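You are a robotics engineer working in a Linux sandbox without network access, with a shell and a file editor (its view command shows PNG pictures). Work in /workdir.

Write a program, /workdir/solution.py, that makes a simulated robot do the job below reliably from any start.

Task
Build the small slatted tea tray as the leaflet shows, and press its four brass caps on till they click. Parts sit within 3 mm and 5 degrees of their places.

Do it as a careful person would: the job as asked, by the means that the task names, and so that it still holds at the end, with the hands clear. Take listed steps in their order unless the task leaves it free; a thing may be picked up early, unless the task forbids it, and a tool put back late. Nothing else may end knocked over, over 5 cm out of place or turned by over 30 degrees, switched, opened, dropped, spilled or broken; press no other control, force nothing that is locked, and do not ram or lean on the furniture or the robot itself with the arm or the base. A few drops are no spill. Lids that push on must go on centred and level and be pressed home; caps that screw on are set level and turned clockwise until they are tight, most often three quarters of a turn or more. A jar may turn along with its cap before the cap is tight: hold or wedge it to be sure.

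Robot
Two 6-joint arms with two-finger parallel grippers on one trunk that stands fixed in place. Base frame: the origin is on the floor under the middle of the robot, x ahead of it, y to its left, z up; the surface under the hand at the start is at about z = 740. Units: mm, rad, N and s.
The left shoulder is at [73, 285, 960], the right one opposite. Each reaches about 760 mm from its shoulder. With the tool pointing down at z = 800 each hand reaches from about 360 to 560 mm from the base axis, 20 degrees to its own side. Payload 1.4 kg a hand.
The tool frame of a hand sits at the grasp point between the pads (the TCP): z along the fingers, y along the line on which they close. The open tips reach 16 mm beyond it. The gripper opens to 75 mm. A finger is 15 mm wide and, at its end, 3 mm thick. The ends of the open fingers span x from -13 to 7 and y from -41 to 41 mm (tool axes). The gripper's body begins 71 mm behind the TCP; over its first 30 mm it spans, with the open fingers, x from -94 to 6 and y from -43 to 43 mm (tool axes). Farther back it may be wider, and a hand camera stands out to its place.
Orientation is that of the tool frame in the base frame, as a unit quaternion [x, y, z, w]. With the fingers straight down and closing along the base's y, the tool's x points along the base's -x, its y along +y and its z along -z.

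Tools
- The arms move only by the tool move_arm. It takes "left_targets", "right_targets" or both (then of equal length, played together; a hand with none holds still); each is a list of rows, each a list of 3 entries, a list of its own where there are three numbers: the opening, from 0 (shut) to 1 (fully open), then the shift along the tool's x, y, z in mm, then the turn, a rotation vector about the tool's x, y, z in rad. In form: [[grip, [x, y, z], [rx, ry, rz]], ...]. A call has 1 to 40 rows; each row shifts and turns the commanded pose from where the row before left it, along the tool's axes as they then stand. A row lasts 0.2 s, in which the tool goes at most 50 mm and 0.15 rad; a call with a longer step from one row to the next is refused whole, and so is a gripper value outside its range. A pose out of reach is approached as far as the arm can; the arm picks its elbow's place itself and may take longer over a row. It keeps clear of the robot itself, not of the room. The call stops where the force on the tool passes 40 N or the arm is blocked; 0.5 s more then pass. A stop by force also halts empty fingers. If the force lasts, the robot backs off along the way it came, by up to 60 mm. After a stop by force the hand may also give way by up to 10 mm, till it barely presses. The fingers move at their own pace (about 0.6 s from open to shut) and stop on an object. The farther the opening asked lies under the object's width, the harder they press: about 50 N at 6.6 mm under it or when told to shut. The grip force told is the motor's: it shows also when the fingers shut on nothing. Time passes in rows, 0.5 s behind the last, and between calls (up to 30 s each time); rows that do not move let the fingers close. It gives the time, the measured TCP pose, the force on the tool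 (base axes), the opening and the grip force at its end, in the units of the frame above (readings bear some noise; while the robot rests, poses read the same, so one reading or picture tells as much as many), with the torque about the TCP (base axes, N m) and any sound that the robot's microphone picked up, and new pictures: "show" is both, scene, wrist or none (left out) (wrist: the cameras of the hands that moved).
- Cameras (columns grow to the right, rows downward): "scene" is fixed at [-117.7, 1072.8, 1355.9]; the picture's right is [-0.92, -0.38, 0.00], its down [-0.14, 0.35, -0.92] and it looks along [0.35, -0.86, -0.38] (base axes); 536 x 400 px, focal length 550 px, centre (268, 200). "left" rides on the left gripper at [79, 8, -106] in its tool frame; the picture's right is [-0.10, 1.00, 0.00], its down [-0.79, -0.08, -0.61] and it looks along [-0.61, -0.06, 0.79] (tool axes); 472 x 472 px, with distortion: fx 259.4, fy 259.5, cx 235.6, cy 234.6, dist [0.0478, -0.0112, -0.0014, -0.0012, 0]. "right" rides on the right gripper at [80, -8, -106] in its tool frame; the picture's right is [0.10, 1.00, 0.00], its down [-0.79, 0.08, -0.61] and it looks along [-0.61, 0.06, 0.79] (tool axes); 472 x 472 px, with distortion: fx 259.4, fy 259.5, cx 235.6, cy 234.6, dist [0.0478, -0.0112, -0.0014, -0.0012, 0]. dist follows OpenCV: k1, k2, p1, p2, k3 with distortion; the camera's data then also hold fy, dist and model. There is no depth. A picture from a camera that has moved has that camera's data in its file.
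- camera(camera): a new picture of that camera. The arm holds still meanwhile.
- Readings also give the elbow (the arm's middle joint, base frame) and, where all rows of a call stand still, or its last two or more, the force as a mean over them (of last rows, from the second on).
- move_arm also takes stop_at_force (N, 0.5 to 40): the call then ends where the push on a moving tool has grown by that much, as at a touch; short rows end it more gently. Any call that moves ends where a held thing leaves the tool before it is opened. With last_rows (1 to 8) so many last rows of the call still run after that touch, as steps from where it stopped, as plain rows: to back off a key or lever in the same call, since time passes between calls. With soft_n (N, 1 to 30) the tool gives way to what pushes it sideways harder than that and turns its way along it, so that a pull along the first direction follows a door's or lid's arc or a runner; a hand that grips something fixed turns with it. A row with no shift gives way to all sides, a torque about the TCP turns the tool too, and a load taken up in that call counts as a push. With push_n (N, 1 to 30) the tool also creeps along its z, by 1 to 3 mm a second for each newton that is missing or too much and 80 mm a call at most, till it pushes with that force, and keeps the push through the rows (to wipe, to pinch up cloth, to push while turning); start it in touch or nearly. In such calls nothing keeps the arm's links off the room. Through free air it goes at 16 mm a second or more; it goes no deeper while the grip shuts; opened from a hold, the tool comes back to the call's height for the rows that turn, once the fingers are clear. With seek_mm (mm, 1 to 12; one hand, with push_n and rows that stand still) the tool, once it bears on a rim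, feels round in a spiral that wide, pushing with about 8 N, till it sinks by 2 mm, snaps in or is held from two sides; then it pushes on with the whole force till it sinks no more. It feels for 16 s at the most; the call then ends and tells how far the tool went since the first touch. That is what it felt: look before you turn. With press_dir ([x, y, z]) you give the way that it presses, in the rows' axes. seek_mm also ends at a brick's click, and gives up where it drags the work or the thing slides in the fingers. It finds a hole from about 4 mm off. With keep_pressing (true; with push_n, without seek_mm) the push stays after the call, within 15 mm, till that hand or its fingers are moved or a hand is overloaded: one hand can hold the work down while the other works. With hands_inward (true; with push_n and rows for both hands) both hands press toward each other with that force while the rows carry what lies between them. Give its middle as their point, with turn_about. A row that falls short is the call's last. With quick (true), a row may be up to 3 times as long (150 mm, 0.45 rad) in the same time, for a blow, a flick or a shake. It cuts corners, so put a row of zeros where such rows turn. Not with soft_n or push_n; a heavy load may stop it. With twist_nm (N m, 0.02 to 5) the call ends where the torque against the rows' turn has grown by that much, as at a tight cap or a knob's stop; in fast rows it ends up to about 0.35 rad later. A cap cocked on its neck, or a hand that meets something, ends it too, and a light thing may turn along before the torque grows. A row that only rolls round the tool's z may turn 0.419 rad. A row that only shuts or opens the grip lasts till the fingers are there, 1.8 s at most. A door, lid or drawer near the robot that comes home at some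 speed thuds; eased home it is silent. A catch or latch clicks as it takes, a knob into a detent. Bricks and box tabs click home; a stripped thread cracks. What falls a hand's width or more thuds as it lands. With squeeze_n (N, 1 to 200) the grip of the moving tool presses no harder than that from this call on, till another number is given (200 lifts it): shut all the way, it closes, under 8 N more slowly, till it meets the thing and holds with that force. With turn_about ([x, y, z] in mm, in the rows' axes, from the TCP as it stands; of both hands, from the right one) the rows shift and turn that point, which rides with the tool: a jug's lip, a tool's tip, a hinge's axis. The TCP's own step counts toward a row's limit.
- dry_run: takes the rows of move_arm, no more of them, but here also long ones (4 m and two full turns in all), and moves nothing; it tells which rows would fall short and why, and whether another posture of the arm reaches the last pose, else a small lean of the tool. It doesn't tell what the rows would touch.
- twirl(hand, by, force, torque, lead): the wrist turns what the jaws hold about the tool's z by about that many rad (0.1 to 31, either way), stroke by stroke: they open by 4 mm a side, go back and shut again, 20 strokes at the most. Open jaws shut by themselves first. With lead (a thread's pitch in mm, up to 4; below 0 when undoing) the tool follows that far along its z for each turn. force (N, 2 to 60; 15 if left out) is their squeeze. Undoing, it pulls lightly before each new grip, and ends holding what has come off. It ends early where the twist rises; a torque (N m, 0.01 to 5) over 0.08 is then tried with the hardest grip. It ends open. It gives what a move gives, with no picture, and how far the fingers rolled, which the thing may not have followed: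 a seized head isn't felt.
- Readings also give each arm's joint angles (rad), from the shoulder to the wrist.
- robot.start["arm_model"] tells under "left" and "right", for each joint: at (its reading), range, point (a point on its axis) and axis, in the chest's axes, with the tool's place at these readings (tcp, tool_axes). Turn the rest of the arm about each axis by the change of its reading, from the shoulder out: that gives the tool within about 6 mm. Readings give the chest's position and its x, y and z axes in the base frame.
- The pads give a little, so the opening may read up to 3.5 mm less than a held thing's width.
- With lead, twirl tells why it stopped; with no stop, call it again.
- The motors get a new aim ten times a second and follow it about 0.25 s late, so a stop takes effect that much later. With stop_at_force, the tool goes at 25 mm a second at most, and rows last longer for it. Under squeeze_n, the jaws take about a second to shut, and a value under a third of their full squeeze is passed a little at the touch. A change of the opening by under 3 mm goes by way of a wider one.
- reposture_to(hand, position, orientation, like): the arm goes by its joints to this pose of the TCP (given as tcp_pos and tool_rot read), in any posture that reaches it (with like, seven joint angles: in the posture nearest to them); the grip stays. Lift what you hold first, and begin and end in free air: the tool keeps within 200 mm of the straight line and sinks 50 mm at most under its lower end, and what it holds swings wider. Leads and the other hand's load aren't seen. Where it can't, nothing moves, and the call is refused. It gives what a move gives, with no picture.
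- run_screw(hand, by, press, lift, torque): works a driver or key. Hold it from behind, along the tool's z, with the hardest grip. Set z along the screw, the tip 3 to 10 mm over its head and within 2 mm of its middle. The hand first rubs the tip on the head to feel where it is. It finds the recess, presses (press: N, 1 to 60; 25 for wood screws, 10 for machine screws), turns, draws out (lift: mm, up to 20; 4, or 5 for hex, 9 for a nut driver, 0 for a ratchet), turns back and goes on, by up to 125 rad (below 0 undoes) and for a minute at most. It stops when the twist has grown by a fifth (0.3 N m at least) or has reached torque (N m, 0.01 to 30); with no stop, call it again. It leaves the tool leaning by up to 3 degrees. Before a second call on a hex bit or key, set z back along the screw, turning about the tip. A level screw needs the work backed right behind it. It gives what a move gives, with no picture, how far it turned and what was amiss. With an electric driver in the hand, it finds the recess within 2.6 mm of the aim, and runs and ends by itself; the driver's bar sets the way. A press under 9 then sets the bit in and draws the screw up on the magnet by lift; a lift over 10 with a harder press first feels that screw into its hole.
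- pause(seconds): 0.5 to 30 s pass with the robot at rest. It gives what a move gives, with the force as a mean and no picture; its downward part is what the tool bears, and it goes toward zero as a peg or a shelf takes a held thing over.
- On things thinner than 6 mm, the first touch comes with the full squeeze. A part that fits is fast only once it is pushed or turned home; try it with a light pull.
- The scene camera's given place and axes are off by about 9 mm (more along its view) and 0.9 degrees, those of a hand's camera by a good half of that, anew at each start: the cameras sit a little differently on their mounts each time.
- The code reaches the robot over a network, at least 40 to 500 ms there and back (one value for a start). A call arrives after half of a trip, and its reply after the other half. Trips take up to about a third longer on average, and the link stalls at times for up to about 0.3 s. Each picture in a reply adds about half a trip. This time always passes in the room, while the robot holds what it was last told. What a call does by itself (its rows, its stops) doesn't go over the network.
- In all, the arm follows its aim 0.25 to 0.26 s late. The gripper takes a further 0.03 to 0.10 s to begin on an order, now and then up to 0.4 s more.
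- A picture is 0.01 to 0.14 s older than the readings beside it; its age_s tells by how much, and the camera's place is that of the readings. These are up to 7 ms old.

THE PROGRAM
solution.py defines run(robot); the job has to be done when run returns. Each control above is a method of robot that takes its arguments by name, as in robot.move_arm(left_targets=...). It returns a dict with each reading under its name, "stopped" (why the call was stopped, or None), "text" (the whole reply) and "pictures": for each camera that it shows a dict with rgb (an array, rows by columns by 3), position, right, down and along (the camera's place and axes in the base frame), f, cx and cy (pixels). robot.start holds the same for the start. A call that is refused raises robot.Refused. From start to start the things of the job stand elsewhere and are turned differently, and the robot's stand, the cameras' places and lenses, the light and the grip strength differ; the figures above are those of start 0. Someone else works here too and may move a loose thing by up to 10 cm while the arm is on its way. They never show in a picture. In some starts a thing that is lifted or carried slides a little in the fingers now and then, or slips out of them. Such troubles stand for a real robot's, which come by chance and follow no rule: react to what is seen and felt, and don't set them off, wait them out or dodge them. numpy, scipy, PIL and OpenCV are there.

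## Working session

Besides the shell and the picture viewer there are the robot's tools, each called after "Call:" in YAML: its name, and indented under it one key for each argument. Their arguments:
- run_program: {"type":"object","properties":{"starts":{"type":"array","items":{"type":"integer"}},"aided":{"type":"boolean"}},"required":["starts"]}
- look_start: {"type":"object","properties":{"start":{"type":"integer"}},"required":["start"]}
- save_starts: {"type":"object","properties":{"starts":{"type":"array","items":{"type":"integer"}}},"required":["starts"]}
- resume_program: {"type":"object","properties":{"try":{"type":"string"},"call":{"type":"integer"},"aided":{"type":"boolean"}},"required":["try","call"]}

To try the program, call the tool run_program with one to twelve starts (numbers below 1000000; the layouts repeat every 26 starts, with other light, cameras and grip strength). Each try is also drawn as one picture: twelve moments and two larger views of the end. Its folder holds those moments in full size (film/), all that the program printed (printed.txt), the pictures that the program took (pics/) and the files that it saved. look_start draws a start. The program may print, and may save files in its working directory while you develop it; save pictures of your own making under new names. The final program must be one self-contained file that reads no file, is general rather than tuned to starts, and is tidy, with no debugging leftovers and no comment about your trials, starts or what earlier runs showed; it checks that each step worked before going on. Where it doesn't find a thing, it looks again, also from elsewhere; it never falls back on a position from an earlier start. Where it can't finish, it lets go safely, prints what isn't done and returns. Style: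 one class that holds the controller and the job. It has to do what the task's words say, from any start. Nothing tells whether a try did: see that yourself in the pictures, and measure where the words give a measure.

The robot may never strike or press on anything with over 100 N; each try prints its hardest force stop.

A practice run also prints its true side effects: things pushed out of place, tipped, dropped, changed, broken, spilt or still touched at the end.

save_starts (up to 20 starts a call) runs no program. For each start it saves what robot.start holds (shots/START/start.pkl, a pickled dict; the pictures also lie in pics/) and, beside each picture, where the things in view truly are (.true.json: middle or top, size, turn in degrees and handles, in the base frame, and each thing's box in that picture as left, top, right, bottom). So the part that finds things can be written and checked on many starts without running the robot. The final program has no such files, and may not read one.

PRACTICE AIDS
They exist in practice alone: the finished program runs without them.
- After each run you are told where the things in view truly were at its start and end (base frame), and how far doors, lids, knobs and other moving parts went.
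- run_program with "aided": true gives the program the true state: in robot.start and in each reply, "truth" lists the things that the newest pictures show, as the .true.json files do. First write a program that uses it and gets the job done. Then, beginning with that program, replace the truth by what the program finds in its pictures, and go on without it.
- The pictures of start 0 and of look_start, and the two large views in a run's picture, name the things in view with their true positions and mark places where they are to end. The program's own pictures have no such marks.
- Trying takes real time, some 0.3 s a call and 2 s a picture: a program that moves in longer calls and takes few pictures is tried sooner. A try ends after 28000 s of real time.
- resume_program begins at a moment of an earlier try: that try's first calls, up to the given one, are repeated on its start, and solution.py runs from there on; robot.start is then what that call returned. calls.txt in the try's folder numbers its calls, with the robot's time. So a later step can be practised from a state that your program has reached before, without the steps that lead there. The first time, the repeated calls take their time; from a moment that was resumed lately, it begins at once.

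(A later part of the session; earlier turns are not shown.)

```bash
cd /workdir; wc -l src/*.py; sed -n 1,420p src/e_job.py
```

```text
   163 src/a_geom.py
   178 src/b_shapes.py
   529 src/c_vision.py
   234 src/d_grips.py
   835 src/e_job.py
  1939 total


# ---------------------------------------------------------------- the job

FRICTION = np.array([5.5, 17.0, 8.0, 6.0, 9.0, 7.0]) / 1000
STIFFNESS = np.array([80.0, 80.0, 80.0, 10.0, 10.0, 10.0]) * 1000
RUN_UP = np.array([22.0, 0.0, 22.0, -20.0, -30.0, 28.0]) / 1000
PARKED = (40, 230, 0)
SURVEY = [PARKED, (0, 200, 0), (-45, 230, 0), (-42, 400, 10), (-3, 380, 8), (32, 400, 10), (20, 535, 25),
          (-8, 535, 25), (-35, 535, 25)]
MAP_LOW, MAP_HIGH = (60, -720), (900, 720)
REGRIP = 3.5  # the cost of putting a part down and taking it anew
SETBACKS = 30
PUSHED = doubt_of((3, 3, 0.5), (0.1, 0.1, 1.5))  # how the frame may shift on the table
SETTLED = doubt_of((0.5, 0.2, 0.25), (0.2, 1, 0.2))  # how a part may shift in the fingers: as a rule, and when it slides
SLID = doubt_of((3, 0.3, 3), (0.5, 3, 0.5))


class TrayBuilder:
    """Drives the two arms and builds the tray. A step that fails raises RuntimeError and is tried anew."""

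    def __init__(self, robot):
        self.robot = robot
        self.random = np.random.default_rng(0)
        self.hands = [self.make_hand(number, name) for number, name in enumerate(('left', 'right'))]
        self.seats = make_seats()
        self.parts, self.misses = [], []
        self.frame = self.ground = self.heights = self.lane = self.reply = None
        self.clicked, self.troubles = False, 0

    # ------------------------------------------------------------ moving

    def make_hand(self, number, name):
        start, side = self.robot.start, 1 - 2 * number
        hand = Record(number=number, name=name, side=side, root=np.add(start['chest position'], (60, 300 * side, 0)),
                      errors=np.zeros(UNKNOWNS), trim=np.array([0, -0.006, 0, 0, 0, 0]), drift=np.zeros(6),
                      grip=1.0, held=None, parked=False, landings=0)
        self.read(hand, start)
        hand.aim, hand.goal = hand.reading, hand.joints
        picture = start['pictures'][name]
        axes = np.array([picture['right'], picture['down'], picture['along']]).T
        hand.given_mount = inverse(hand.reading) @ pose(picture['position'], axes)
        return hand

    def read(self, hand, reply):
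        self.reply = reply
        for line in reply['text'].splitlines():
            if line.startswith('heard'):
                self.clicked = (self.clicked or 'snap' in line or 'click' in line) and 'pop' not in line
        hand.reading = pose(reply[hand.name + '_tcp_pos'], quaternion_matrix(reply[hand.name + '_tool_rot']))
        hand.joints, hand.width = solve(hand.root, hand.reading), reply[hand.name + '_gripper_width']
        hand.tool = tool_pose(hand, hand.joints)

    def play(self, hand, path, look=False):
        """Moves along rows of joint angles, leading each joint by its friction; gives a view at the end if asked."""
        rows = []
        for joints in path:
            joints = self.off_stand(hand, joints)
            hand.drift = np.clip(hand.drift + (joints - hand.goal) / 0.002, -1, 1)
            hand.goal = joints
            start = hand.aim
            led = np.clip(joints + hand.trim + FRICTION * hand.drift, JOINT_LOW, JOINT_HIGH)
            whole = to_step(inverse(start) @ forward(hand.root, led))
            count = int(max(np.linalg.norm(whole[:3]) / 49, np.linalg.norm(whole[3:]) / 0.147)) + 1
            for number in range(count):
                step = to_step(inverse(hand.aim) @ start @ from_step(whole * (number + 1) / count))
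                step = np.r_[step[:3].round(1), step[3:].round(3)]  # the robot rounds too, and would drift off
                hand.aim = hand.aim @ from_step(step)
                rows.append([hand.grip, step[:3].tolist(), step[3:].tolist()])
        while rows:
            batch, rows = rows[:40], rows[40:]
            show = 'wrist' if look and not rows else 'none'
            self.read(hand, self.robot.move_arm(**{hand.name + '_targets': batch}, show=show))
            reason = self.reply['stopped'] or 'out of reach' in self.reply['text'] and 'a pose was out of reach'
            if reason:
                self.regain(hand)
                raise RuntimeError(f'the {hand.name} arm stopped: {reason}')
        return self.view(hand) if look else None

    def regain(self, hand):
        """After a stop the commanded pose is unknown: draw back a little, then command a pose outright."""
        step = to_step(inverse(hand.tool) @ tool_pose(hand, self.off_stand(hand, self.lifted(hand, hand.joints, 35)))) / 3
        self.read(hand, self.robot.move_arm(**{hand.name + '_targets': [[hand.grip, step[:3].tolist(), step[3:].tolist()]] * 3}))
        hand.aim, hand.goal = hand.reading, hand.joints
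        self.robot.reposture_to(hand=hand.name, position=self.reply[hand.name + '_tcp_pos'],
                                orientation=self.reply[hand.name + '_tool_rot'], like=self.reply[hand.name + '_joint angles'])

    def view(self, hand):
        picture = self.reply['pictures'][hand.name]
        lens = Record(fx=picture['f'], fy=picture['fy'], cx=picture['cx'], cy=picture['cy'],
                      dist=np.array(picture['dist'], float))
        view = Record(hand=hand, lens=lens, rgb=picture['rgb'], joints=hand.joints, width=hand.width)
        self.orient(view)
        return view

    @staticmethod
    def orient(view):
        """Brings a view up to date with what is known of its hand's errors."""
        view.camera = camera_pose(view.hand, view.joints)
        view.free = gripper_mask(view.lens, view.rgb.shape[:2], mount_pose(view.hand), view.width, 3)

    def set_opening(self, hand, opening):
        hand.grip = float(np.clip(opening / FULL_OPENING, 0, 1))
        self.play(hand, [hand.goal])

    @staticmethod
    def lifted(hand, joints, height):
        return reachable(joints_for(hand, raised(tool_pose(hand, joints), height)))

    @staticmethod
    def extent(hand):
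        """Points on the hand and its load, in the tool's axes."""
        load = [apply(hand.hold, outline_of(hand.held.kind))] if hand.held else []
        return np.vstack([*hand_points(hand.held_width if hand.held else hand.grip * FULL_OPENING), *load])

    def off_stand(self, hand, joints):
        """The same posture, or else one further ahead that keeps the hand and its load off the robot's stand."""
        short = 9 - stand_gap(hand, joints, self.extent(hand))
        return reachable(joints_for(hand, pose(X * short) @ tool_pose(hand, joints))) if short > 0 else joints

    def headroom(self, hand, joints):
        """How far the hand and its load are above everything on the table."""
        tool = tool_pose(hand, joints)
        if self.heights is None:
            return tool[2, 3] - TABLE - 105
        return clearance(self.heights, self.heights.broad, tool, self.extent(hand))

    def route(self, hand, end):
        """Corners of a way to some joint angles that passes over everything, if need be with the arm drawn in."""
        def drawn_in(joints):
            return reachable(joints + max(1.35 - joints[2], 0) * np.array([0, -0.62, 1, -0.38, 0, 0]))

        start, best = hand.goal, None
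        for stops in ([start, end], [start, drawn_in(start), drawn_in(end), end]):
            way = np.vstack([np.linspace(a, b, int(np.abs(b - a).max() / 0.05) + 2) for a, b in zip(stops, stops[1:])])
            way = [self.off_stand(hand, joints) for joints in way]
            needs = np.array([max(28 - self.headroom(hand, joints), 0) for joints in way])
            needs = np.array([needs[max(index - 2, 0):index + 3].max() for index in range(len(needs))])
            if best is None or needs[1:-1].sum() + 300 < best[1][1:-1].sum():
                best = way, needs
        return [start] + [self.lifted(hand, joints, need) if need else joints for joints, need in zip(*best)] + [end]

    def travel(self, hand, joints, look=False):
        """Goes a long way, and ends with every joint coming from its usual side."""
        for other in self.hands:
            if other is not hand and not other.parked and hand.parked:
                self.park(other)
        hand.parked, hand.landings = False, 0
        before = reachable(joints - RUN_UP - (0, 0.04, 0, -0.04, 0, 0))
        return self.play(hand, paced(self.route(hand, before)) + [(before + joints) / 2, joints, joints], look)

    def lookout(self, hand, bearing, distance, lean):
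        bearing = np.radians(bearing) * hand.side
        position = np.r_[hand.root[:2] + distance * np.array([np.cos(bearing), np.sin(bearing)]), TABLE + 210]
        return reachable(solve(hand.root, pose(position, tool_attitude(bearing, np.radians(lean)))))

    def park(self, hand):
        hand.parked = False
        self.travel(hand, self.lookout(hand, *PARKED))
        hand.parked = True

    def column(self, hand, tool, start, end, stride=8.0):
        """Rows straight up or down between two heights above a pose."""
        heights = np.linspace(start, end, int(abs(end - start) / stride) + 2)[1:]
        return [reachable(joints_for(hand, raised(tool, height))) for height in heights]

    def land(self, hand, tool, tolerance=0.7, rise=20.0, look=False, tries=4):
        """Comes down to a pose in free air, again and again till the readings agree with it; the joints are sticky."""
        top = reachable(joints_for(hand, raised(tool, rise)))
        for attempt in range(tries):
            before = reachable(top - RUN_UP)
            corners = [hand.goal, self.lifted(hand, hand.goal, max(tool[2, 3] + rise - hand.tool[2, 3], 0)), before]
            self.play(hand, paced(corners) + [top] + self.column(hand, tool, rise, 0))
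            miss = to_step(inverse(hand.tool) @ tool_pose(hand, hand.goal))
            across = np.linalg.norm((hand.tool[:3, :3] @ miss[:3]) * (1, 1, 0.5)) + 40 * np.linalg.norm(miss[3:])
            if across < tolerance + 0.1 * attempt:
                break
            hand.landings += 1
            hand.trim = np.clip(hand.trim + max(0.8 / hand.landings, 0.3) * (hand.goal - hand.joints), -0.035, 0.035)
        return self.play(hand, [hand.goal], True) if look else None

    def rise(self, hand, height, look=False):
        return self.play(hand, self.column(hand, tool_pose(hand, hand.goal), 0, height, 12.0), look)

    # ------------------------------------------------------------ getting to know the robot and the table

    def calibrate(self):
        """Finds the frame, and learns the errors of both arms and cameras from views of the fingers and of it."""
        for hand in sorted(self.hands, key=lambda hand: abs(hand.tool[1, 3])):
            self.park(hand)
        sightings, views = [], []
        for hand in self.hands:
            views += self.survey(hand)
            sightings += self.sight_fingers(hand)
        middle, spread = np.r_[np.zeros(2 * UNKNOWNS), TABLE], np.r_[HAND_SPREAD, HAND_SPREAD, 1.5]
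        values, _ = self.adopt(sightings, middle, middle, spread)
        for view in views:
            self.orient(view)
        start = self.spot_frame(views, ['red'], 1)[0]
        middle, values, spread = np.r_[middle, start], np.r_[values, start], np.r_[spread, 25, 25, 0.1]
        values, doubt = self.adopt(sightings, values, middle, spread)
        for hand in self.hands[::-1]:
            for joints in self.viewpoints(hand, np.r_[values[-3:-1], TABLE + 33], 190, 8):
                view = self.travel(hand, joints, look=True)
                sighting = Record(hand=hand, stay=0, joints=view.joints)
                index = unknowns_of(sighting)
                guess = expected_place(sighting, values[index])
                _, matrix = slopes(lambda own: to_step(inverse(guess) @ expected_place(sighting, own)), values[index])
                near = matrix @ doubt[np.ix_(index, index)] @ matrix.T + 2 * carried(MODEL_DOUBT, inverse(guess))
                found = fit(view, SHAPES['frame'], guess, (near, 2 * near))
                if found.support > 0.75:
                    sighting.place = found.place
                    sighting.knowledge = weigh(found.knowledge, carried(MODEL_DOUBT, inverse(found.place)))
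                    sightings.append(sighting)
                    values, doubt = self.adopt(sightings, values, middle, spread)
                views.append(view)
            if sum(sighting.hand is hand and sighting.misfit < 60 for sighting in sightings) < 6:
                raise RuntimeError(f'the {hand.name} camera has not seen the frame well enough')
        self.frame = make_thing('frame', flat_pose(*values[-3:-1], values[-4], values[-1]))
        for view in views:
            self.orient(view)
        return views

    def adopt(self, sightings, values, middle, spread):
        values, doubt = adjust(sightings, values, middle, spread)
        for hand in self.hands:
            hand.errors = values[hand.number * UNKNOWNS:][:UNKNOWNS]
            hand.tool = tool_pose(hand, hand.joints)
        return values, doubt

    def survey(self, hand):
        hand.grip = 0.0
        return [self.travel(hand, self.lookout(hand, *station), look=True) for station in SURVEY]

    def sight_fingers(self, hand):
        sightings = []
        self.travel(hand, self.lookout(hand, -3, 400, 8))
        for opening in (34.0, FULL_OPENING):
            self.set_opening(hand, opening)
            view = self.play(hand, [hand.goal], look=True)
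            view.free[3:int(0.68 * len(view.free)), 3:-3] = True
            near = carried(np.diag(HAND_SPREAD[6:12] ** 2), hand.given_mount)
            found = fit(view, finger_shape(view.width), inverse(hand.given_mount), (near, 2 * near))
            sightings.append(Record(hand=hand, stay=None, place=found.place,
                                    knowledge=weigh(found.knowledge, doubt_of(0.4, 0.3))))
        hand.grip = 0.0
        return sightings

    @staticmethod
    def spot_frame(views, colours, count):
        ground = table_map(views, TABLE + 30, (160, -400), (800, 400))
        layer = np.max([ground.layers[colour] for colour in colours], 0)
        patches = find_patches(ground, layer, *SIZES['frame'][:2], 30, count)
        if not patches:
            raise RuntimeError('the frame is not in sight')
        return patches

    def look_round(self):
        """Surveys the table anew, and finds the frame again."""
        views = [view for hand in sorted(self.hands, key=lambda hand: hand.parked) for view in self.survey(hand)]
        last, found = heading(self.frame.place), []
        colours = ['red', 'tan', 'black'] if self.seats[0].filled else ['red']
        for x, y, yaw in [(*self.frame.place[:2, 3], last)] + self.spot_frame(views, colours, 3):
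            frame = make_thing('frame', flat_pose(x, y, TABLE, last + (yaw - last + ROUND) % np.pi - ROUND))
            frame.shape, frame.moves = self.frame.shape, self.frame.moves
            self.examine(views, frame, [])
            found.append(frame)
        frame = max(found, key=lambda frame: frame.score)
        if frame.score < 0.7:
            raise RuntimeError('the frame is not in sight')
        self.frame = frame
        return views

    def viewpoints(self, hand, centre, distance, count):
        """Postures, as unlike as may be, from which the hand's camera looks at a point from about some distance."""
        bearing, choice = np.arctan2(*(centre - hand.root)[1::-1]), []
        for number in range(12000):
            attitude = tool_attitude(*self.random.uniform((bearing - 1.7, -0.3, -0.45), (bearing + 1.7, 0.55, 0.45)))
            ray = attitude @ (-0.28, 0, 0.96)
            eye = centre - ray * distance * self.random.uniform(1, 1.5 + number / 3000)
            tool = pose(eye - attitude @ hand.given_mount[:3, 3], attitude)
            joints = joints_for(hand, tool)
            if joint_room(joints) > 0.1 and min(self.headroom(hand, joints), stand_gap(hand, joints, self.extent(hand))) > 22:
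                choice.append(np.r_[joints, ray])
            if len(choice) == 150:
                break
        if not choice:
            return []
        choice = np.array(choice)
        chosen = [choice[np.argmax(choice[:, 5])]]
        while len(chosen) < count:
            apart = np.linalg.norm((choice[:, None] - chosen) * (2, 1, 1, 1, 1, 0.6, 2, 2, 2), axis=2).min(1)
            chosen.append(choice[np.argmax(apart)])
        return sorted(np.array(chosen)[:, :6], key=lambda joints: joints[5])

    def close_views(self, centre, distance, count):
        """Looks at a point from several sides with the hand that is best placed for it."""
        hand = min(self.hands, key=lambda hand: np.linalg.norm(centre - hand.root) + 80 * hand.parked)
        hand.grip = 0.0
        for joints in self.viewpoints(hand, centre, distance, count):
            yield self.travel(hand, joints, look=True)

    def take_stock(self, views):
        """Finds the loose parts that are still needed, and maps the table."""
        for view in views:
            view.free = view.free & ~silhouette(view, self.frame)
        ground = table_map(views, TABLE + 10, MAP_LOW, MAP_HIGH)
        self.parts = []
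        ground.table = table_top(ground)
        free = ground.table & ~covered(ground, self.frame.place, *SIZES['frame'][:2])
        self.gather(ground, views, ['pan'], free)
        lay_of_land(ground, self.things())
        self.gather(ground, views, ['slat', 'rail', 'bearer', 'cap'], free & ~ground.other)
        ground.blocked = blocked_cells(ground, self.things())
        self.ground = ground
        self.update_heights()

    def gather(self, ground, views, kinds, region):
        """Adds the best sightings of some kinds to the parts; of two that lie in the same place the better stays."""
        wanted = {kind: len(self.open_seats(kind)) for kind in kinds}
        found = [make_thing(kind, flat_pose(x, y, TABLE + 4, yaw)) for kind in kinds if wanted[kind]
                 for x, y, yaw in find_patches(ground, ground.layers[SHAPES[kind].colour] * region, *SIZES[kind][:2],
                                               14 if kind == 'pan' else 10, wanted[kind] + (1 if kind == 'pan' else 4))]
        for part in found:
            self.examine(views, part, [self.frame])
            if part.kind in ('slat', 'rail'):
                part.score += 0.15 * (ends_shown(ground, part) - 0.5)
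            part.score -= 0.1 * sum(miss.kind == part.kind and overlap(part, miss) for miss in self.misses)
        for part in sorted(found, key=lambda part: -part.score):
            if part.score > 0.45 and wanted[part.kind] and not any(overlap(part, other) for other in self.things()):
                wanted[part.kind] -= 1
                self.parts.append(part)

    def examine(self, views, thing, others):
        """Fits a thing in the two views that show its place best, and scores it."""
        for view in best_views(views, thing.kind, thing.place)[:2]:
            doubt = thing.doubt + 3 * carried(MODEL_DOUBT, inverse(thing.place) @ view.camera)
            thing.score += self.observe(view, thing, (doubt, 2 * doubt), others, 0.55).merit / 2

    def identify(self, part):
        """Tells from close by which way up a part lies."""
        kind, others = plain_kind(part.kind), self.things(part)
        middle = apply(part.place, Z * SIZES[part.kind][2] / 2)
        views = list(self.close_views(middle, 85 + SIZES[kind][0] / 2, 4))
        options = []
        for lie, yaw in LIES[kind]:
            option = make_thing(lie, flat_pose(*middle - Z * SIZES[lie][2] / 2, heading(part.place) + yaw))
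            for view in views:
                doubt = option.doubt + doubt_of(1.5, 0.4)
                found = self.observe(view, option, (doubt, 2 * doubt), others, 0.6)
                option.score += evidence(view, lie, found.place)
            options.append(option)
        best = max(options, key=lambda option: option.score)
        part.kind, part.shape, part.place, part.sure = best.kind, best.shape, best.place, True
        self.update_heights()

    @staticmethod
    def observe(view, thing, doubts, others, needed, margin=0.0):
        """Fits a thing in a view, where other things may hide it; it is put where it is seen if the fit is good."""
        guess = inverse(view.camera) @ thing.place
        blockers = [(inverse(thing.place) @ other.place, other.shape.boxes + [[-margin], [margin]]) for other in others]
        found = fit(view, thing.shape, guess, doubts, blockers)
        found.good = found.merit > needed
        if found.good:
            whole = found.place, np.linalg.inv(found.prior + found.knowledge)
            place, thing.doubt = whole if thing.kind == 'frame' else tempered(found, guess)
            thing.place = view.camera @ place
        return found

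    def observe_loose(self, view, thing, doubt):
        if not self.observe(view, thing, (doubt, 2 * doubt), self.things(thing), 0.62).good:
            self.misses.append(thing)
            raise RuntimeError(f'the {thing.kind} is not where it was')
        if thing is not self.frame:
            settle(relief(self.ground, self.things(thing)), thing, view.camera[:3, 3])

    def observe_frame(self, view, doubt, *others):
        """Finds the frame anew, and tells how much of its outline is in sight."""
        found = self.observe(view, self.frame, (doubt, doubt + PUSHED, doubt + 8 * PUSHED), others, 0.72, 1.0)
        if not found.good and found.seen > 40:
            raise RuntimeError('the frame is not where it was')
        return found.seen * found.good

    def observe_held(self, view, doubt=SETTLED):
        """Measures how the part sits in the fingers, and tells whether that is well; the doubt is in the tool's axes."""
        hand, part = view.hand, view.hand.held
        if hand.width < hand.held_width / 2:
            raise RuntimeError(f'the {part.kind} has left the fingers')
        part.place = hand.tool @ hand.hold
        shares, needed = ((0, 0.3), 0.45) if plain_kind(part.kind) == 'cap' else ((0, 1, 5), 0.6)
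        found = self.observe(view, part, [carried(doubt + share * SLID, inverse(hand.hold)) for share in shares], [], needed)
        hand.hold = inverse(hand.tool) @ part.place
        tips = apply(inverse(hand.hold), hand_points(hand.width)[0])[:, 2].min()
        return found.good and (2.2 if part.kind == 'cap' else -0.5) < tips < SIZES[part.kind][2] - 3 and abs(hand.hold[1, 2]) < 0.1

    def things(self, *left_out):
        return [thing for thing in [self.frame] + self.parts
                if not any(thing is other for other in left_out + tuple(hand.held for hand in self.hands))]

    def open_seats(self, kind):
        return [seat for seat in self.seats if seat.kind == plain_kind(kind) and not seat.filled]

    def update_heights(self):
        self.heights = relief(self.ground, self.things())

    # ------------------------------------------------------------ planning

    def pose_costs(self, hand, tools, openings, heights, seat=False):
        """What it costs the hand to be at some poses and to come down to them; openings go with the first axis."""
        joints = joints_for(hand, tools)
        room = np.minimum(joint_room(joints), joint_room(joints_for(hand, raised(tools, 30))))
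        costs = np.where(room > 0.07, 2 * ramp(room, 0.3, 0.07) ** 2, np.inf)
        costs += (4 if seat else 1) * ramp(joints[..., 2], 1.05, 0.45) ** 2
        for opening in np.unique(openings):
            chosen = np.isfinite(costs) & (openings == opening).reshape(-1, *[1] * (costs.ndim - 1))
            ends, rest = hand_points(opening)
            gap = clearance(heights, heights.broad, tools[chosen], rest)
            costs[chosen] += np.where(gap > 0, 2 * ramp(gap, 10, 0) ** 2, np.inf)
            if not seat:
                costs[chosen] += 8 * ramp(clearance(heights, heights.fine, tools[chosen], ends), -3, -12)
```

```bash
cd /workdir; sed -n 420,835p src/e_job.py
```

```text
                costs[chosen] += 8 * ramp(clearance(heights, heights.fine, tools[chosen], ends), -3, -12)
            chosen &= np.isfinite(costs) & (tools[..., 0, 3] < STAND_FRONT + 190)
            gap = stand_gap(hand, joints[chosen], rest)
            costs[chosen] += np.where(gap > 9, (2 + 4 * self.troubles) * ramp(gap, 35, 9) ** 2, np.inf)
        return costs

    def seat_pose_costs(self, hand, frame, tools, openings, heights):
        """At a seat the camera should also be over the frame, so as to see much of it."""
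        aside = np.linalg.norm((tools[..., :3, 3] + 50 * tools[..., :3, 0] - frame[:3, 3])[..., :2], axis=-1)
        return self.pose_costs(hand, tools, openings, heights, True) + 3 * ramp(aside, 115, 170)

    def take_costs(self, hand, thing, heights):
        """For each grip on a thing: its least cost, and the tool's pose in the thing's axes then."""
        grips = GRIPS[thing.kind]
        costs = self.pose_costs(hand, levelled(thing.place) @ grips.tools, grips.widths + 14, heights)
        costs += (grips.sides[:, None] / 0.2) ** 2 + self.random.uniform(0, min(self.troubles, 3), costs.shape)
        costs, tools = costs.reshape(len(costs), -1), grips.tools.reshape(len(costs), -1, 4, 4)
        return costs.min(1), tools[np.arange(len(tools)), costs.argmin(1)]

    def spot_costs(self, hand, kind, spots):
        """For each grip and spot, what it costs to put a part down there, or to take it up."""
        grips = GRIPS[kind]
        tools = spots[None, :, None] @ grips.tools[:, None, 0, ::len(grips.turns) // 8 or 1]
        return self.pose_costs(hand, tools, grips.widths + 14, self.heights).min(2)

    def give_costs(self, hand, kind, seat, frame, heights):
        """For each grip, what it costs to set a part into its seat, or to turn one that lies the wrong way."""
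        grips = GRIPS[kind]
        if kind in TURNED:
            return grips.turning
        tools = frame @ seat.place @ grips.tools[:, 0]
        return grips.prices + self.seat_pose_costs(hand, frame, tools, grips.widths + 4, heights).min(1)

    def spots(self, kind):
        """Free places to put a part down, and the cost of going on with it from each."""
        taken = self.ground.blocked | (self.lane.cells if self.lane else False)
        for thing in self.things():
            taken = taken | covered(self.ground, thing.place, *np.add(SIZES[thing.kind][:2], SIZES[thing.kind][2] - 10))
        spots = level_spots(self.ground, taken, kind, np.random.default_rng(self.troubles))
        seat, frame = self.open_seats(kind)[0], self.lane.goal if self.lane else self.frame.place
        costs = [self.spot_costs(hand, kind, spots) + np.minimum(self.give_costs(hand, kind, seat, frame, self.heights), 40)[:, None]
                 for hand in self.hands]
        return spots, np.minimum(np.min(costs, (0, 1)), 60)

    def plan(self, parts, seat=None):
        """The best way to take one of some parts: for its seat if one is given, or else to put it in a better place."""
        direct, staged = [], []
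        for part in parts:
            heights = relief(self.ground, self.things(part))
            for hand in self.hands:
                take, tools = self.take_costs(hand, part, heights)
                staged.append(Record(part=part, hand=hand, tools=tools, costs=take + 2 * part.moves, direct=False))
                if seat:
                    give = self.give_costs(hand, part.kind, seat, self.frame.place, heights)
                    direct.append(Record(part=part, hand=hand, tools=tools, costs=take + give, direct=True))
        if all(plan.costs.min() > REGRIP for plan in direct):
            for kind in {part.kind for part in parts}:
                spots, onward = self.spots(kind)
                for hand in self.hands:
                    put = (self.spot_costs(hand, kind, spots) + onward).min(1, initial=np.inf)
                    direct += [Record(**{**vars(plan), 'costs': plan.costs + put + GRIPS[kind].prices / 2 + REGRIP})
                               for plan in staged if plan.hand is hand and plan.part.kind == kind]
        plan = min(direct, key=lambda plan: plan.costs.min())
        if plan.costs.min() == np.inf:
            raise RuntimeError(f'no hand can take a {parts[0].kind} to its seat')
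        plan.tool, plan.width = plan.tools[plan.costs.argmin()], GRIPS[plan.part.kind].widths[plan.costs.argmin()]
        return plan

    def site_cost(self, frame, in_way=()):
        """How awkward the open seats, and the parts that are not in its way, would be with the frame at some place."""
        heights = relief(self.ground, [Record(shape=self.frame.shape, place=frame)])
        total = 0.0
        for part in self.parts:
            if not any(part is other for other in in_way):
                total += min(self.take_costs(self.hands[int(part.place[1, 3] < 0)], part, heights)[0].min(), 40)
        for seat in self.seats:
            if not seat.filled:
                lying = [part.place[1, 3] for part in self.parts if plain_kind(part.kind) == seat.kind]
                costs = [self.give_costs(hand, seat.kind, seat, frame, heights).min() * (2 if seat.kind == 'bearer' else 1)
                         + REGRIP * (hand.side * np.mean(lying or 0) < 0) for hand in self.hands]
                total += min(*costs, 40)
        return total

    def plan_drag(self):
        """The best way to drag the frame to a better place, with the parts that are in its way; None if it may stay."""
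        here, grips, ground = levelled(self.frame.place), GRIPS['frame'], self.ground
        heights, (length, width, _) = relief(ground, []), SIZES['frame']
        best, least = None, self.site_cost(here) - 8 - 8 * self.frame.moves
        for way, gap in sliding_ways(ground, here, np.random.default_rng(self.troubles)):
            goal = way[-1]
            cost = np.hypot(*(goal - here)[:2, 3]) / 60 + 3 * abs(heading(inverse(here) @ goal)) + 4 * ramp(gap, 10, 0)
            lane = np.any([covered(ground, place, length + 30, width + 30) for place in way[1:]], 0)
            in_way = [part for part in self.parts if (lane & covered(ground, part.place, *SIZES[part.kind][:2])).any()]
            cost += REGRIP * len(in_way)
            cost += self.site_cost(goal, in_way) if cost < least else 0
            for hand in self.hands if cost < least else ():
                tools = grips.tools[:, 0, 0]
                costs = (self.pose_costs(hand, way[::3] @ tools[:, None], grips.widths + 14, heights).max(1) + grips.prices
                         + self.pose_costs(hand, here @ tools, grips.widths + 14, self.heights)) / 2
                if cost + costs.min() < least:
                    least, index = cost + costs.min(), costs.argmin()
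                    best = Record(part=self.frame, hand=hand, tool=tools[index], width=grips.widths[index], goal=goal,
                                  cells=lane, in_way=in_way)
        return best

    # ------------------------------------------------------------ taking and putting down

    def grasp(self, plan):
        """Looks at a thing twice on the way down to it, and closes the fingers on it."""
        hand, part = plan.hand, plan.part
        hand.grip = opening_for(plan.width) / FULL_OPENING
        view = self.travel(hand, reachable(joints_for(hand, raised(levelled(part.place) @ plan.tool, 65))), look=True)
        before = part.place
        self.observe_loose(view, part, loose_doubt(part.kind))
        if part.sure and np.linalg.norm((part.place - before)[:3, 3]) > 8:
            raise RuntimeError(f'the {part.kind} has been moved')
        view = self.land(hand, raised(grasping_pose(part.place, plan.tool), 22), 2.0, look=True)
        self.observe_loose(view, part, part.doubt + doubt_of(1.0, 0.4))
        tool = grasping_pose(part.place, plan.tool)
        self.land(hand, raised(tool, 20), 1.2, rise=12)
        self.play(hand, self.column(hand, tool, 20, 0))
        self.set_opening(hand, 0)
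        hold = inverse(hand.tool) @ part.place
        slack = abs(plan.tool[2, 1]) * SIZES[part.kind][2]
        if not -4.5 < hand.width - plan.width < 2.5 + slack:
            width = hand.width
            self.set_opening(hand, max(width + 6, opening_for(plan.width)))
            raise RuntimeError(f'the fingers closed to {width} mm on the {part.kind}')
        hand.held, hand.held_width, hand.origin = part, hand.width, part.place
        hand.hold = hold if part is self.frame or hand.width > plan.width + 1.5 else squared(hold, part.kind)
        self.update_heights()

    def pick(self, plan):
        """Takes a part up; tells whether it sits in the fingers as it should."""
        hand = plan.hand
        self.grasp(plan)
        view = self.rise(hand, 50, look=True)
        return self.observe_held(view, doubt_of((2, 0.4, 0.9 + 3 * abs(plan.tool[2, 1])), (0.6 + 10 * abs(plan.tool[2, 1]), 3, 0.5)))

    def let_go(self, hand, room=12):
        self.set_opening(hand, hand.width + room)
        hand.held = None
        self.update_heights()

    def put_down(self, hand):
        """Lays the held part on the best free spot. A narrow one may be let go a little aslant; it rights itself."""
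        part = hand.held
        spots, onward = self.spots(part.kind)
        spots, onward = np.r_[spots, [hand.origin]], np.r_[onward, 70]
        narrow = np.ptp(apply(hand.hold, corners_of(part.kind))[:, 0]) < 32
        slants = np.array([0, 0.2, -0.2, 0.35, -0.35] if narrow else [0])
        middle = apply(hand.hold, Z * SIZES[part.kind][2] / 2)
        turns = GRIPS[part.kind].turns
        tools = spots[:, None, None] @ turns[:, None] @ [inverse(turned_about(middle, Y * slant) @ hand.hold) for slant in slants]
        costs = self.pose_costs(hand, tools[None], np.array([hand.width + 12]), self.heights)[0] + (slants / 0.15) ** 2
        costs += (onward + np.linalg.norm(spots[:, :3, 3] - hand.tool[:3, 3], axis=1) / 300)[:, None, None]
        if not np.isfinite(costs).any():
            raise RuntimeError(f'there is no spot for the {part.kind}')
        spot, turn, slant = np.unravel_index(costs.argmin(), costs.shape)
        place, tool = spots[spot] @ turns[turn], tools[spot, turn, slant]
        view = self.travel(hand, reachable(joints_for(hand, raised(tool, 40))), look=True)
        self.observe_held(view)
        tool = place @ inverse(turned_about(middle, Y * slants[slant]) @ hand.hold)
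        self.land(hand, raised(tool, 12), 2.5, tries=2)
        self.play(hand, self.column(hand, tool, 12, -1.5, 4.0))
        part.place, part.moves = place, part.moves + 1
        self.let_go(hand)
        self.observe_loose(self.rise(hand, 50, look=True), part, loose_doubt(part.kind))

    def drag(self, plan):
        hand = plan.hand
        self.frame.moves += 1
        self.grasp(plan)
        way = between(levelled(self.frame.place), plan.goal, 30)
        grip = inverse(way[0]) @ raised(tool_pose(hand, hand.goal), -1)
        self.play(hand, [reachable(joints_for(hand, place @ grip)) for place in way])
        hand.drift[:] = 0
        self.play(hand, [hand.joints])
        self.frame.place = levelled(hand.tool @ hand.hold)
        self.frame.place[2, 3] = way[0][2, 3]
        self.let_go(hand)
        self.observe_frame(self.rise(hand, 70, look=True), doubt_of((5, 5, 2), (0.4, 0.4, 2.5)))
        self.update_heights()

    def empty_hands(self):
        """After a setback: lays down what is still held, where it is if nothing better can be done, and draws clear."""
        for hand in self.hands:
            if hand.held and hand.width < hand.held_width / 2:
                hand.held = None
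            if hand.held and hand.held is not self.frame:
                try:
                    self.rise(hand, 40)
                    self.put_down(hand)
                except RuntimeError as trouble:
                    print('While putting down:', trouble)
            if hand.held:
                gap = clearance(self.heights, self.heights.fine, hand.tool @ hand.hold, outline_of(hand.held.kind))
                self.play(hand, self.column(hand, hand.tool, 0, -max(gap, 0), 5.0))
                self.let_go(hand)
            if not hand.parked:
                self.rise(hand, 60)

    # ------------------------------------------------------------ building

    @staticmethod
    def loaded(hand, tool, loads):
        """The joint angles to ask for so that the soft arm, held at a pose, exerts forces at points of the tool."""
        joints = joints_for(hand, tool)
        torques = sum(slopes(lambda angles: apply(tool_pose(hand, angles), point), joints)[1].T @ force
                      for point, force in loads)
        return joints + torques / STIFFNESS

    def mouth_for(self, hand, seat):
        """Where in the frame the held part goes into its seat, turned the way that suits the arm; None if none does."""
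        places = seat.place @ GRIPS[seat.kind].turns
        costs = self.seat_pose_costs(hand, self.frame.place, (self.frame.place @ places @ inverse(hand.hold))[None],
                                     np.array([hand.width + 4]), self.heights)[0]
        return raised(places[costs.argmin()], seat.entry) if costs.min() < np.inf else None

    def insert(self, hand, seat, mouth):
        """Sets the held part into its seat; tells whether that was done, or whether it has slid and must be taken anew."""
        part = hand.held
        self.frame.place = levelled(self.frame.place)

        def over(height):
            return raised(self.frame.place @ mouth @ inverse(hand.hold), height)

        aside = over(0)[:3, 1] * 65 * (part.kind == 'pan')  # the pan would hide the frame from the camera
        for offset in sorted((aside, -aside), key=lambda offset: offset @ (over(0)[:3, 3] - hand.root)):
            view = self.travel(hand, reachable(joints_for(hand, pose(offset) @ over(45))), look=True)
            if not self.observe_held(view):
                return False
            if self.observe_frame(view, doubt_of((3, 3, 2), (0.4, 0.4, 1.0)), part) > 20:
                break
        self.play(hand, paced([hand.goal, reachable(joints_for(hand, over(35)))]))
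        for attempt, aim in enumerate(AIMS):
            view = self.land(hand, over(16 if part.kind == 'cap' else 8), 1.5, look=True, tries=1)
            if not self.observe_held(view):
                return False
            self.observe_frame(view, self.frame.doubt + (doubt_of((2, 2, 0.5), (0.1, 0.1, 1)) if attempt
                                                         else doubt_of(1.0, 0.3)), part)
            self.clicked = False
            shift, depth = self.enter(hand, self.frame.place @ mouth, aim, attempt)
            tool = self.frame.place @ mouth @ pose((*shift, -seat.entry)) @ inverse(hand.hold)
            if part.kind == 'cap':
                home = self.press(hand, tool, attempt)
            elif depth > ENTERED[part.kind]:
                self.play(hand, self.column(hand, tool, seat.entry - depth, -1, 3.0))
                depth = self.sunk(hand, self.frame.place @ mouth)[1]
                home = depth > seat.entry - 5
            else:
                home = False
            if home:
                self.release(hand, seat)
                return True
            self.play(hand, self.column(hand, tool, seat.entry - depth, seat.entry + 12, 12.0))
        raise RuntimeError(f'the {part.kind} does not go in')

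    def enter(self, hand, mouth, aim, attempt):
        """One try at feeling the held part into the mouth of its seat."""
        kind = hand.held.kind
        stages = np.array(ENTRIES[kind], float)
        if not stages[:, 3:5].any():
            stages[:, :2] += aim
        half = np.array(SIZES[kind]) * (0.5, 0.5, 0)

        def row(stage, a, b):
            toe, heel = half * (a, b, 1), half * (-a, b, 1)
            tilt = rotation(Y * np.radians(stage[4]) * a) @ rotation(-X * np.radians(stage[3]) * b)
            place = mouth @ pose(toe + stage[:3] * (a, b, 1) - tilt @ toe, tilt)
            return self.loaded(hand, place @ inverse(hand.hold),
                               [(apply(hand.hold, toe), mouth[:3, :3] @ (stage[5:8] * (a, b, 1))),
                                (apply(hand.hold, heel), mouth[:3, :3] @ (0, stage[8] * b, stage[9]))])

        rooms = [min(joint_room(np.array([row(stage, *signs) for stage in stages])).min(), 0.1) for signs in SIGNS]
        choice = [signs for signs, room in zip(SIGNS, rooms) if room > max(rooms) - 0.03]
        signs = choice[attempt % len(choice)] if stages[:, 3:5].any() else SIGNS[0]
        start = tool_pose(hand, row(stages[0] * (np.arange(10) < 5), *signs))
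        drop = 3 - stages[0, 2]
        self.land(hand, raised(start, drop), 1.0, tries=3)
        self.play(hand, self.column(hand, start, drop, 0, 4.0)
                  + [row(stage, *signs) for pair in zip(stages, stages[1:]) for stage in np.linspace(*pair, 4)[1:]])
        return self.sunk(hand, mouth)

    @staticmethod
    def sunk(hand, mouth):
        """How far the held part is off the middle of a seat's mouth, and how deep its highest bottom corner is in it."""
        reached = inverse(mouth) @ hand.tool @ hand.hold
        return reached[:2, 3], -apply(reached, corners_of(hand.held.kind)[:4])[:, 2].max()

    def press(self, hand, tool, attempt):
        """Presses a cap harder and harder, but only till it clicks; much more would pop it off."""
        def rows(start, end):
            return [self.loaded(hand, raised(tool, 2), [(apply(hand.hold, Z * 4), -Z * force)])
                    for force in np.linspace(start, end, 6)[1:]]

        last = 2
        for force in (9, 14, 19)[:2 + (attempt > 1)]:
            self.play(hand, rows(last, force))
            last = force
            if self.clicked:
                break
        self.play(hand, rows(last, 1.5))
        return self.clicked

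    def release(self, hand, seat):
        """Lets go of a part in its seat, and sees that it has stayed there."""
        part = hand.held
        part.place = self.frame.place @ seat.place
        self.let_go(hand, SIZES['slat'][1] + 4 - hand.width if part.kind == 'slat' else 10)
        view = self.rise(hand, 50, look=True)
        self.observe_frame(view, self.frame.doubt + doubt_of((2, 2, 1.5), (0.4, 0.4, 1)), part)
        if not self.shows(view, seat) and self.unconfirmed([seat]):
            raise RuntimeError(f'the {part.kind} is not seen in its seat')
        self.parts = [other for other in self.parts if other is not part]
        self.mark(seat, True)

    def mark(self, seat, filled):
        seat.filled, self.troubles = filled, 0
        self.frame.shape = tray_shape(self.seats)
        self.update_heights()

    def shows(self, view, seat):
        """Whether a view, in which the frame has been found, shows a part lying in this seat."""
        part = make_thing(seat.kind, self.frame.place @ seat.place)
        if seat.kind == 'cap':
            return dome_shown(view, part.place) > 0.45
        rest = Record(place=self.frame.place, shape=tray_shape([other for other in self.seats if other is not seat]))
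        found = self.observe(view, part, [doubt_of((0.6, 0.6, 0.8), (0.7, 0.4, 0.4))], [rest], 0.75)
        strayed = apply(inverse(self.frame.place @ seat.place) @ part.place, corners_of(seat.kind)) - corners_of(seat.kind)
        return found.good and np.linalg.norm(strayed, axis=1).max() < 3.5

    def unconfirmed(self, seats):
        """Looks at some seats from several sides; gives those in which no part is seen."""
        left = list(seats)
        for seat in seats:
            middle = apply(self.frame.place, seat.place[:3, 3] * (0.6, 0.6, 1))
            for view in self.close_views(middle, 150, 4) if any(seat is other for other in left) else ():
                self.frame.place = levelled(self.frame.place)
                if self.observe(view, self.frame, [doubt_of((4, 4, 2), (0.4, 0.4, 1.5))] * 2, [], 0.7).good:
                    left = [other for other in left if not self.shows(view, other)]
                if not any(seat is other for other in left):
                    break
        return left

    def fetch(self, parts, seat=None):
        """Brings one of some parts a step on: into the seat, the right way up, or to a better place."""
        plan = self.plan(parts, seat)
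        hand, part = plan.hand, plan.part
        if plain_kind(part.kind) in LIES and not part.sure:
            return self.identify(part)
        if self.pick(plan) and plan.direct:
            if part.kind in TURNED:
                part.kind, quarter_turn = TURNED[part.kind]
                part.shape, part.sure, hand.hold = SHAPES[part.kind], False, hand.hold @ quarter_turn
            elif (mouth := self.mouth_for(hand, seat)) is not None and self.insert(hand, seat, mouth):
                return
        self.put_down(hand)
        if part.moves > 4:
            raise RuntimeError(f'the {part.kind} has been put down too often')

    def bring_frame_near(self):
        while len(self.open_seats('slat')) == 6 and (lane := self.plan_drag()):
            self.lane = lane
            if lane.in_way:
                self.fetch(lane.in_way)
            else:
                self.drag(lane)
        self.lane = None

    def fill_seats(self):
        for seat in self.seats:
            while not seat.filled:
                parts = [part for part in self.parts if plain_kind(part.kind) == seat.kind]
                if not parts:
                    raise RuntimeError(f'no {seat.kind} is in sight')
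                self.fetch(parts, seat)

    def inspect(self):
        for seat in self.unconfirmed([seat for seat in self.seats if seat.kind == 'cap']):
            self.mark(seat, False)
        if self.open_seats('cap'):
            raise RuntimeError('a cap has come off')

    def build(self):
        for _ in range(SETBACKS):
            try:
                self.empty_hands()
                self.take_stock(self.look_round() if self.frame else self.calibrate())
                self.bring_frame_near()
                self.fill_seats()
                self.inspect()
                break
            except (RuntimeError, self.robot.Refused) as trouble:
                print('Setback:', trouble)
                if self.lane:
                    self.frame.moves += 1
                self.lane, self.troubles = None, self.troubles + 1
                if self.troubles > 7:
                    break
        self.finish()

    def finish(self):
        try:
            self.empty_hands()
            for hand in self.hands:
                if not hand.parked:
                    self.park(hand)
        except (RuntimeError, self.robot.Refused) as trouble:
            print('While drawing back:', trouble)
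        missing = [seat.kind for seat in self.seats if not seat.filled]
        print('Not done. Still to be set in: ' + ', '.join(missing) if missing else 'The tray is built.')


def run(robot):
    TrayBuilder(robot).build()
```

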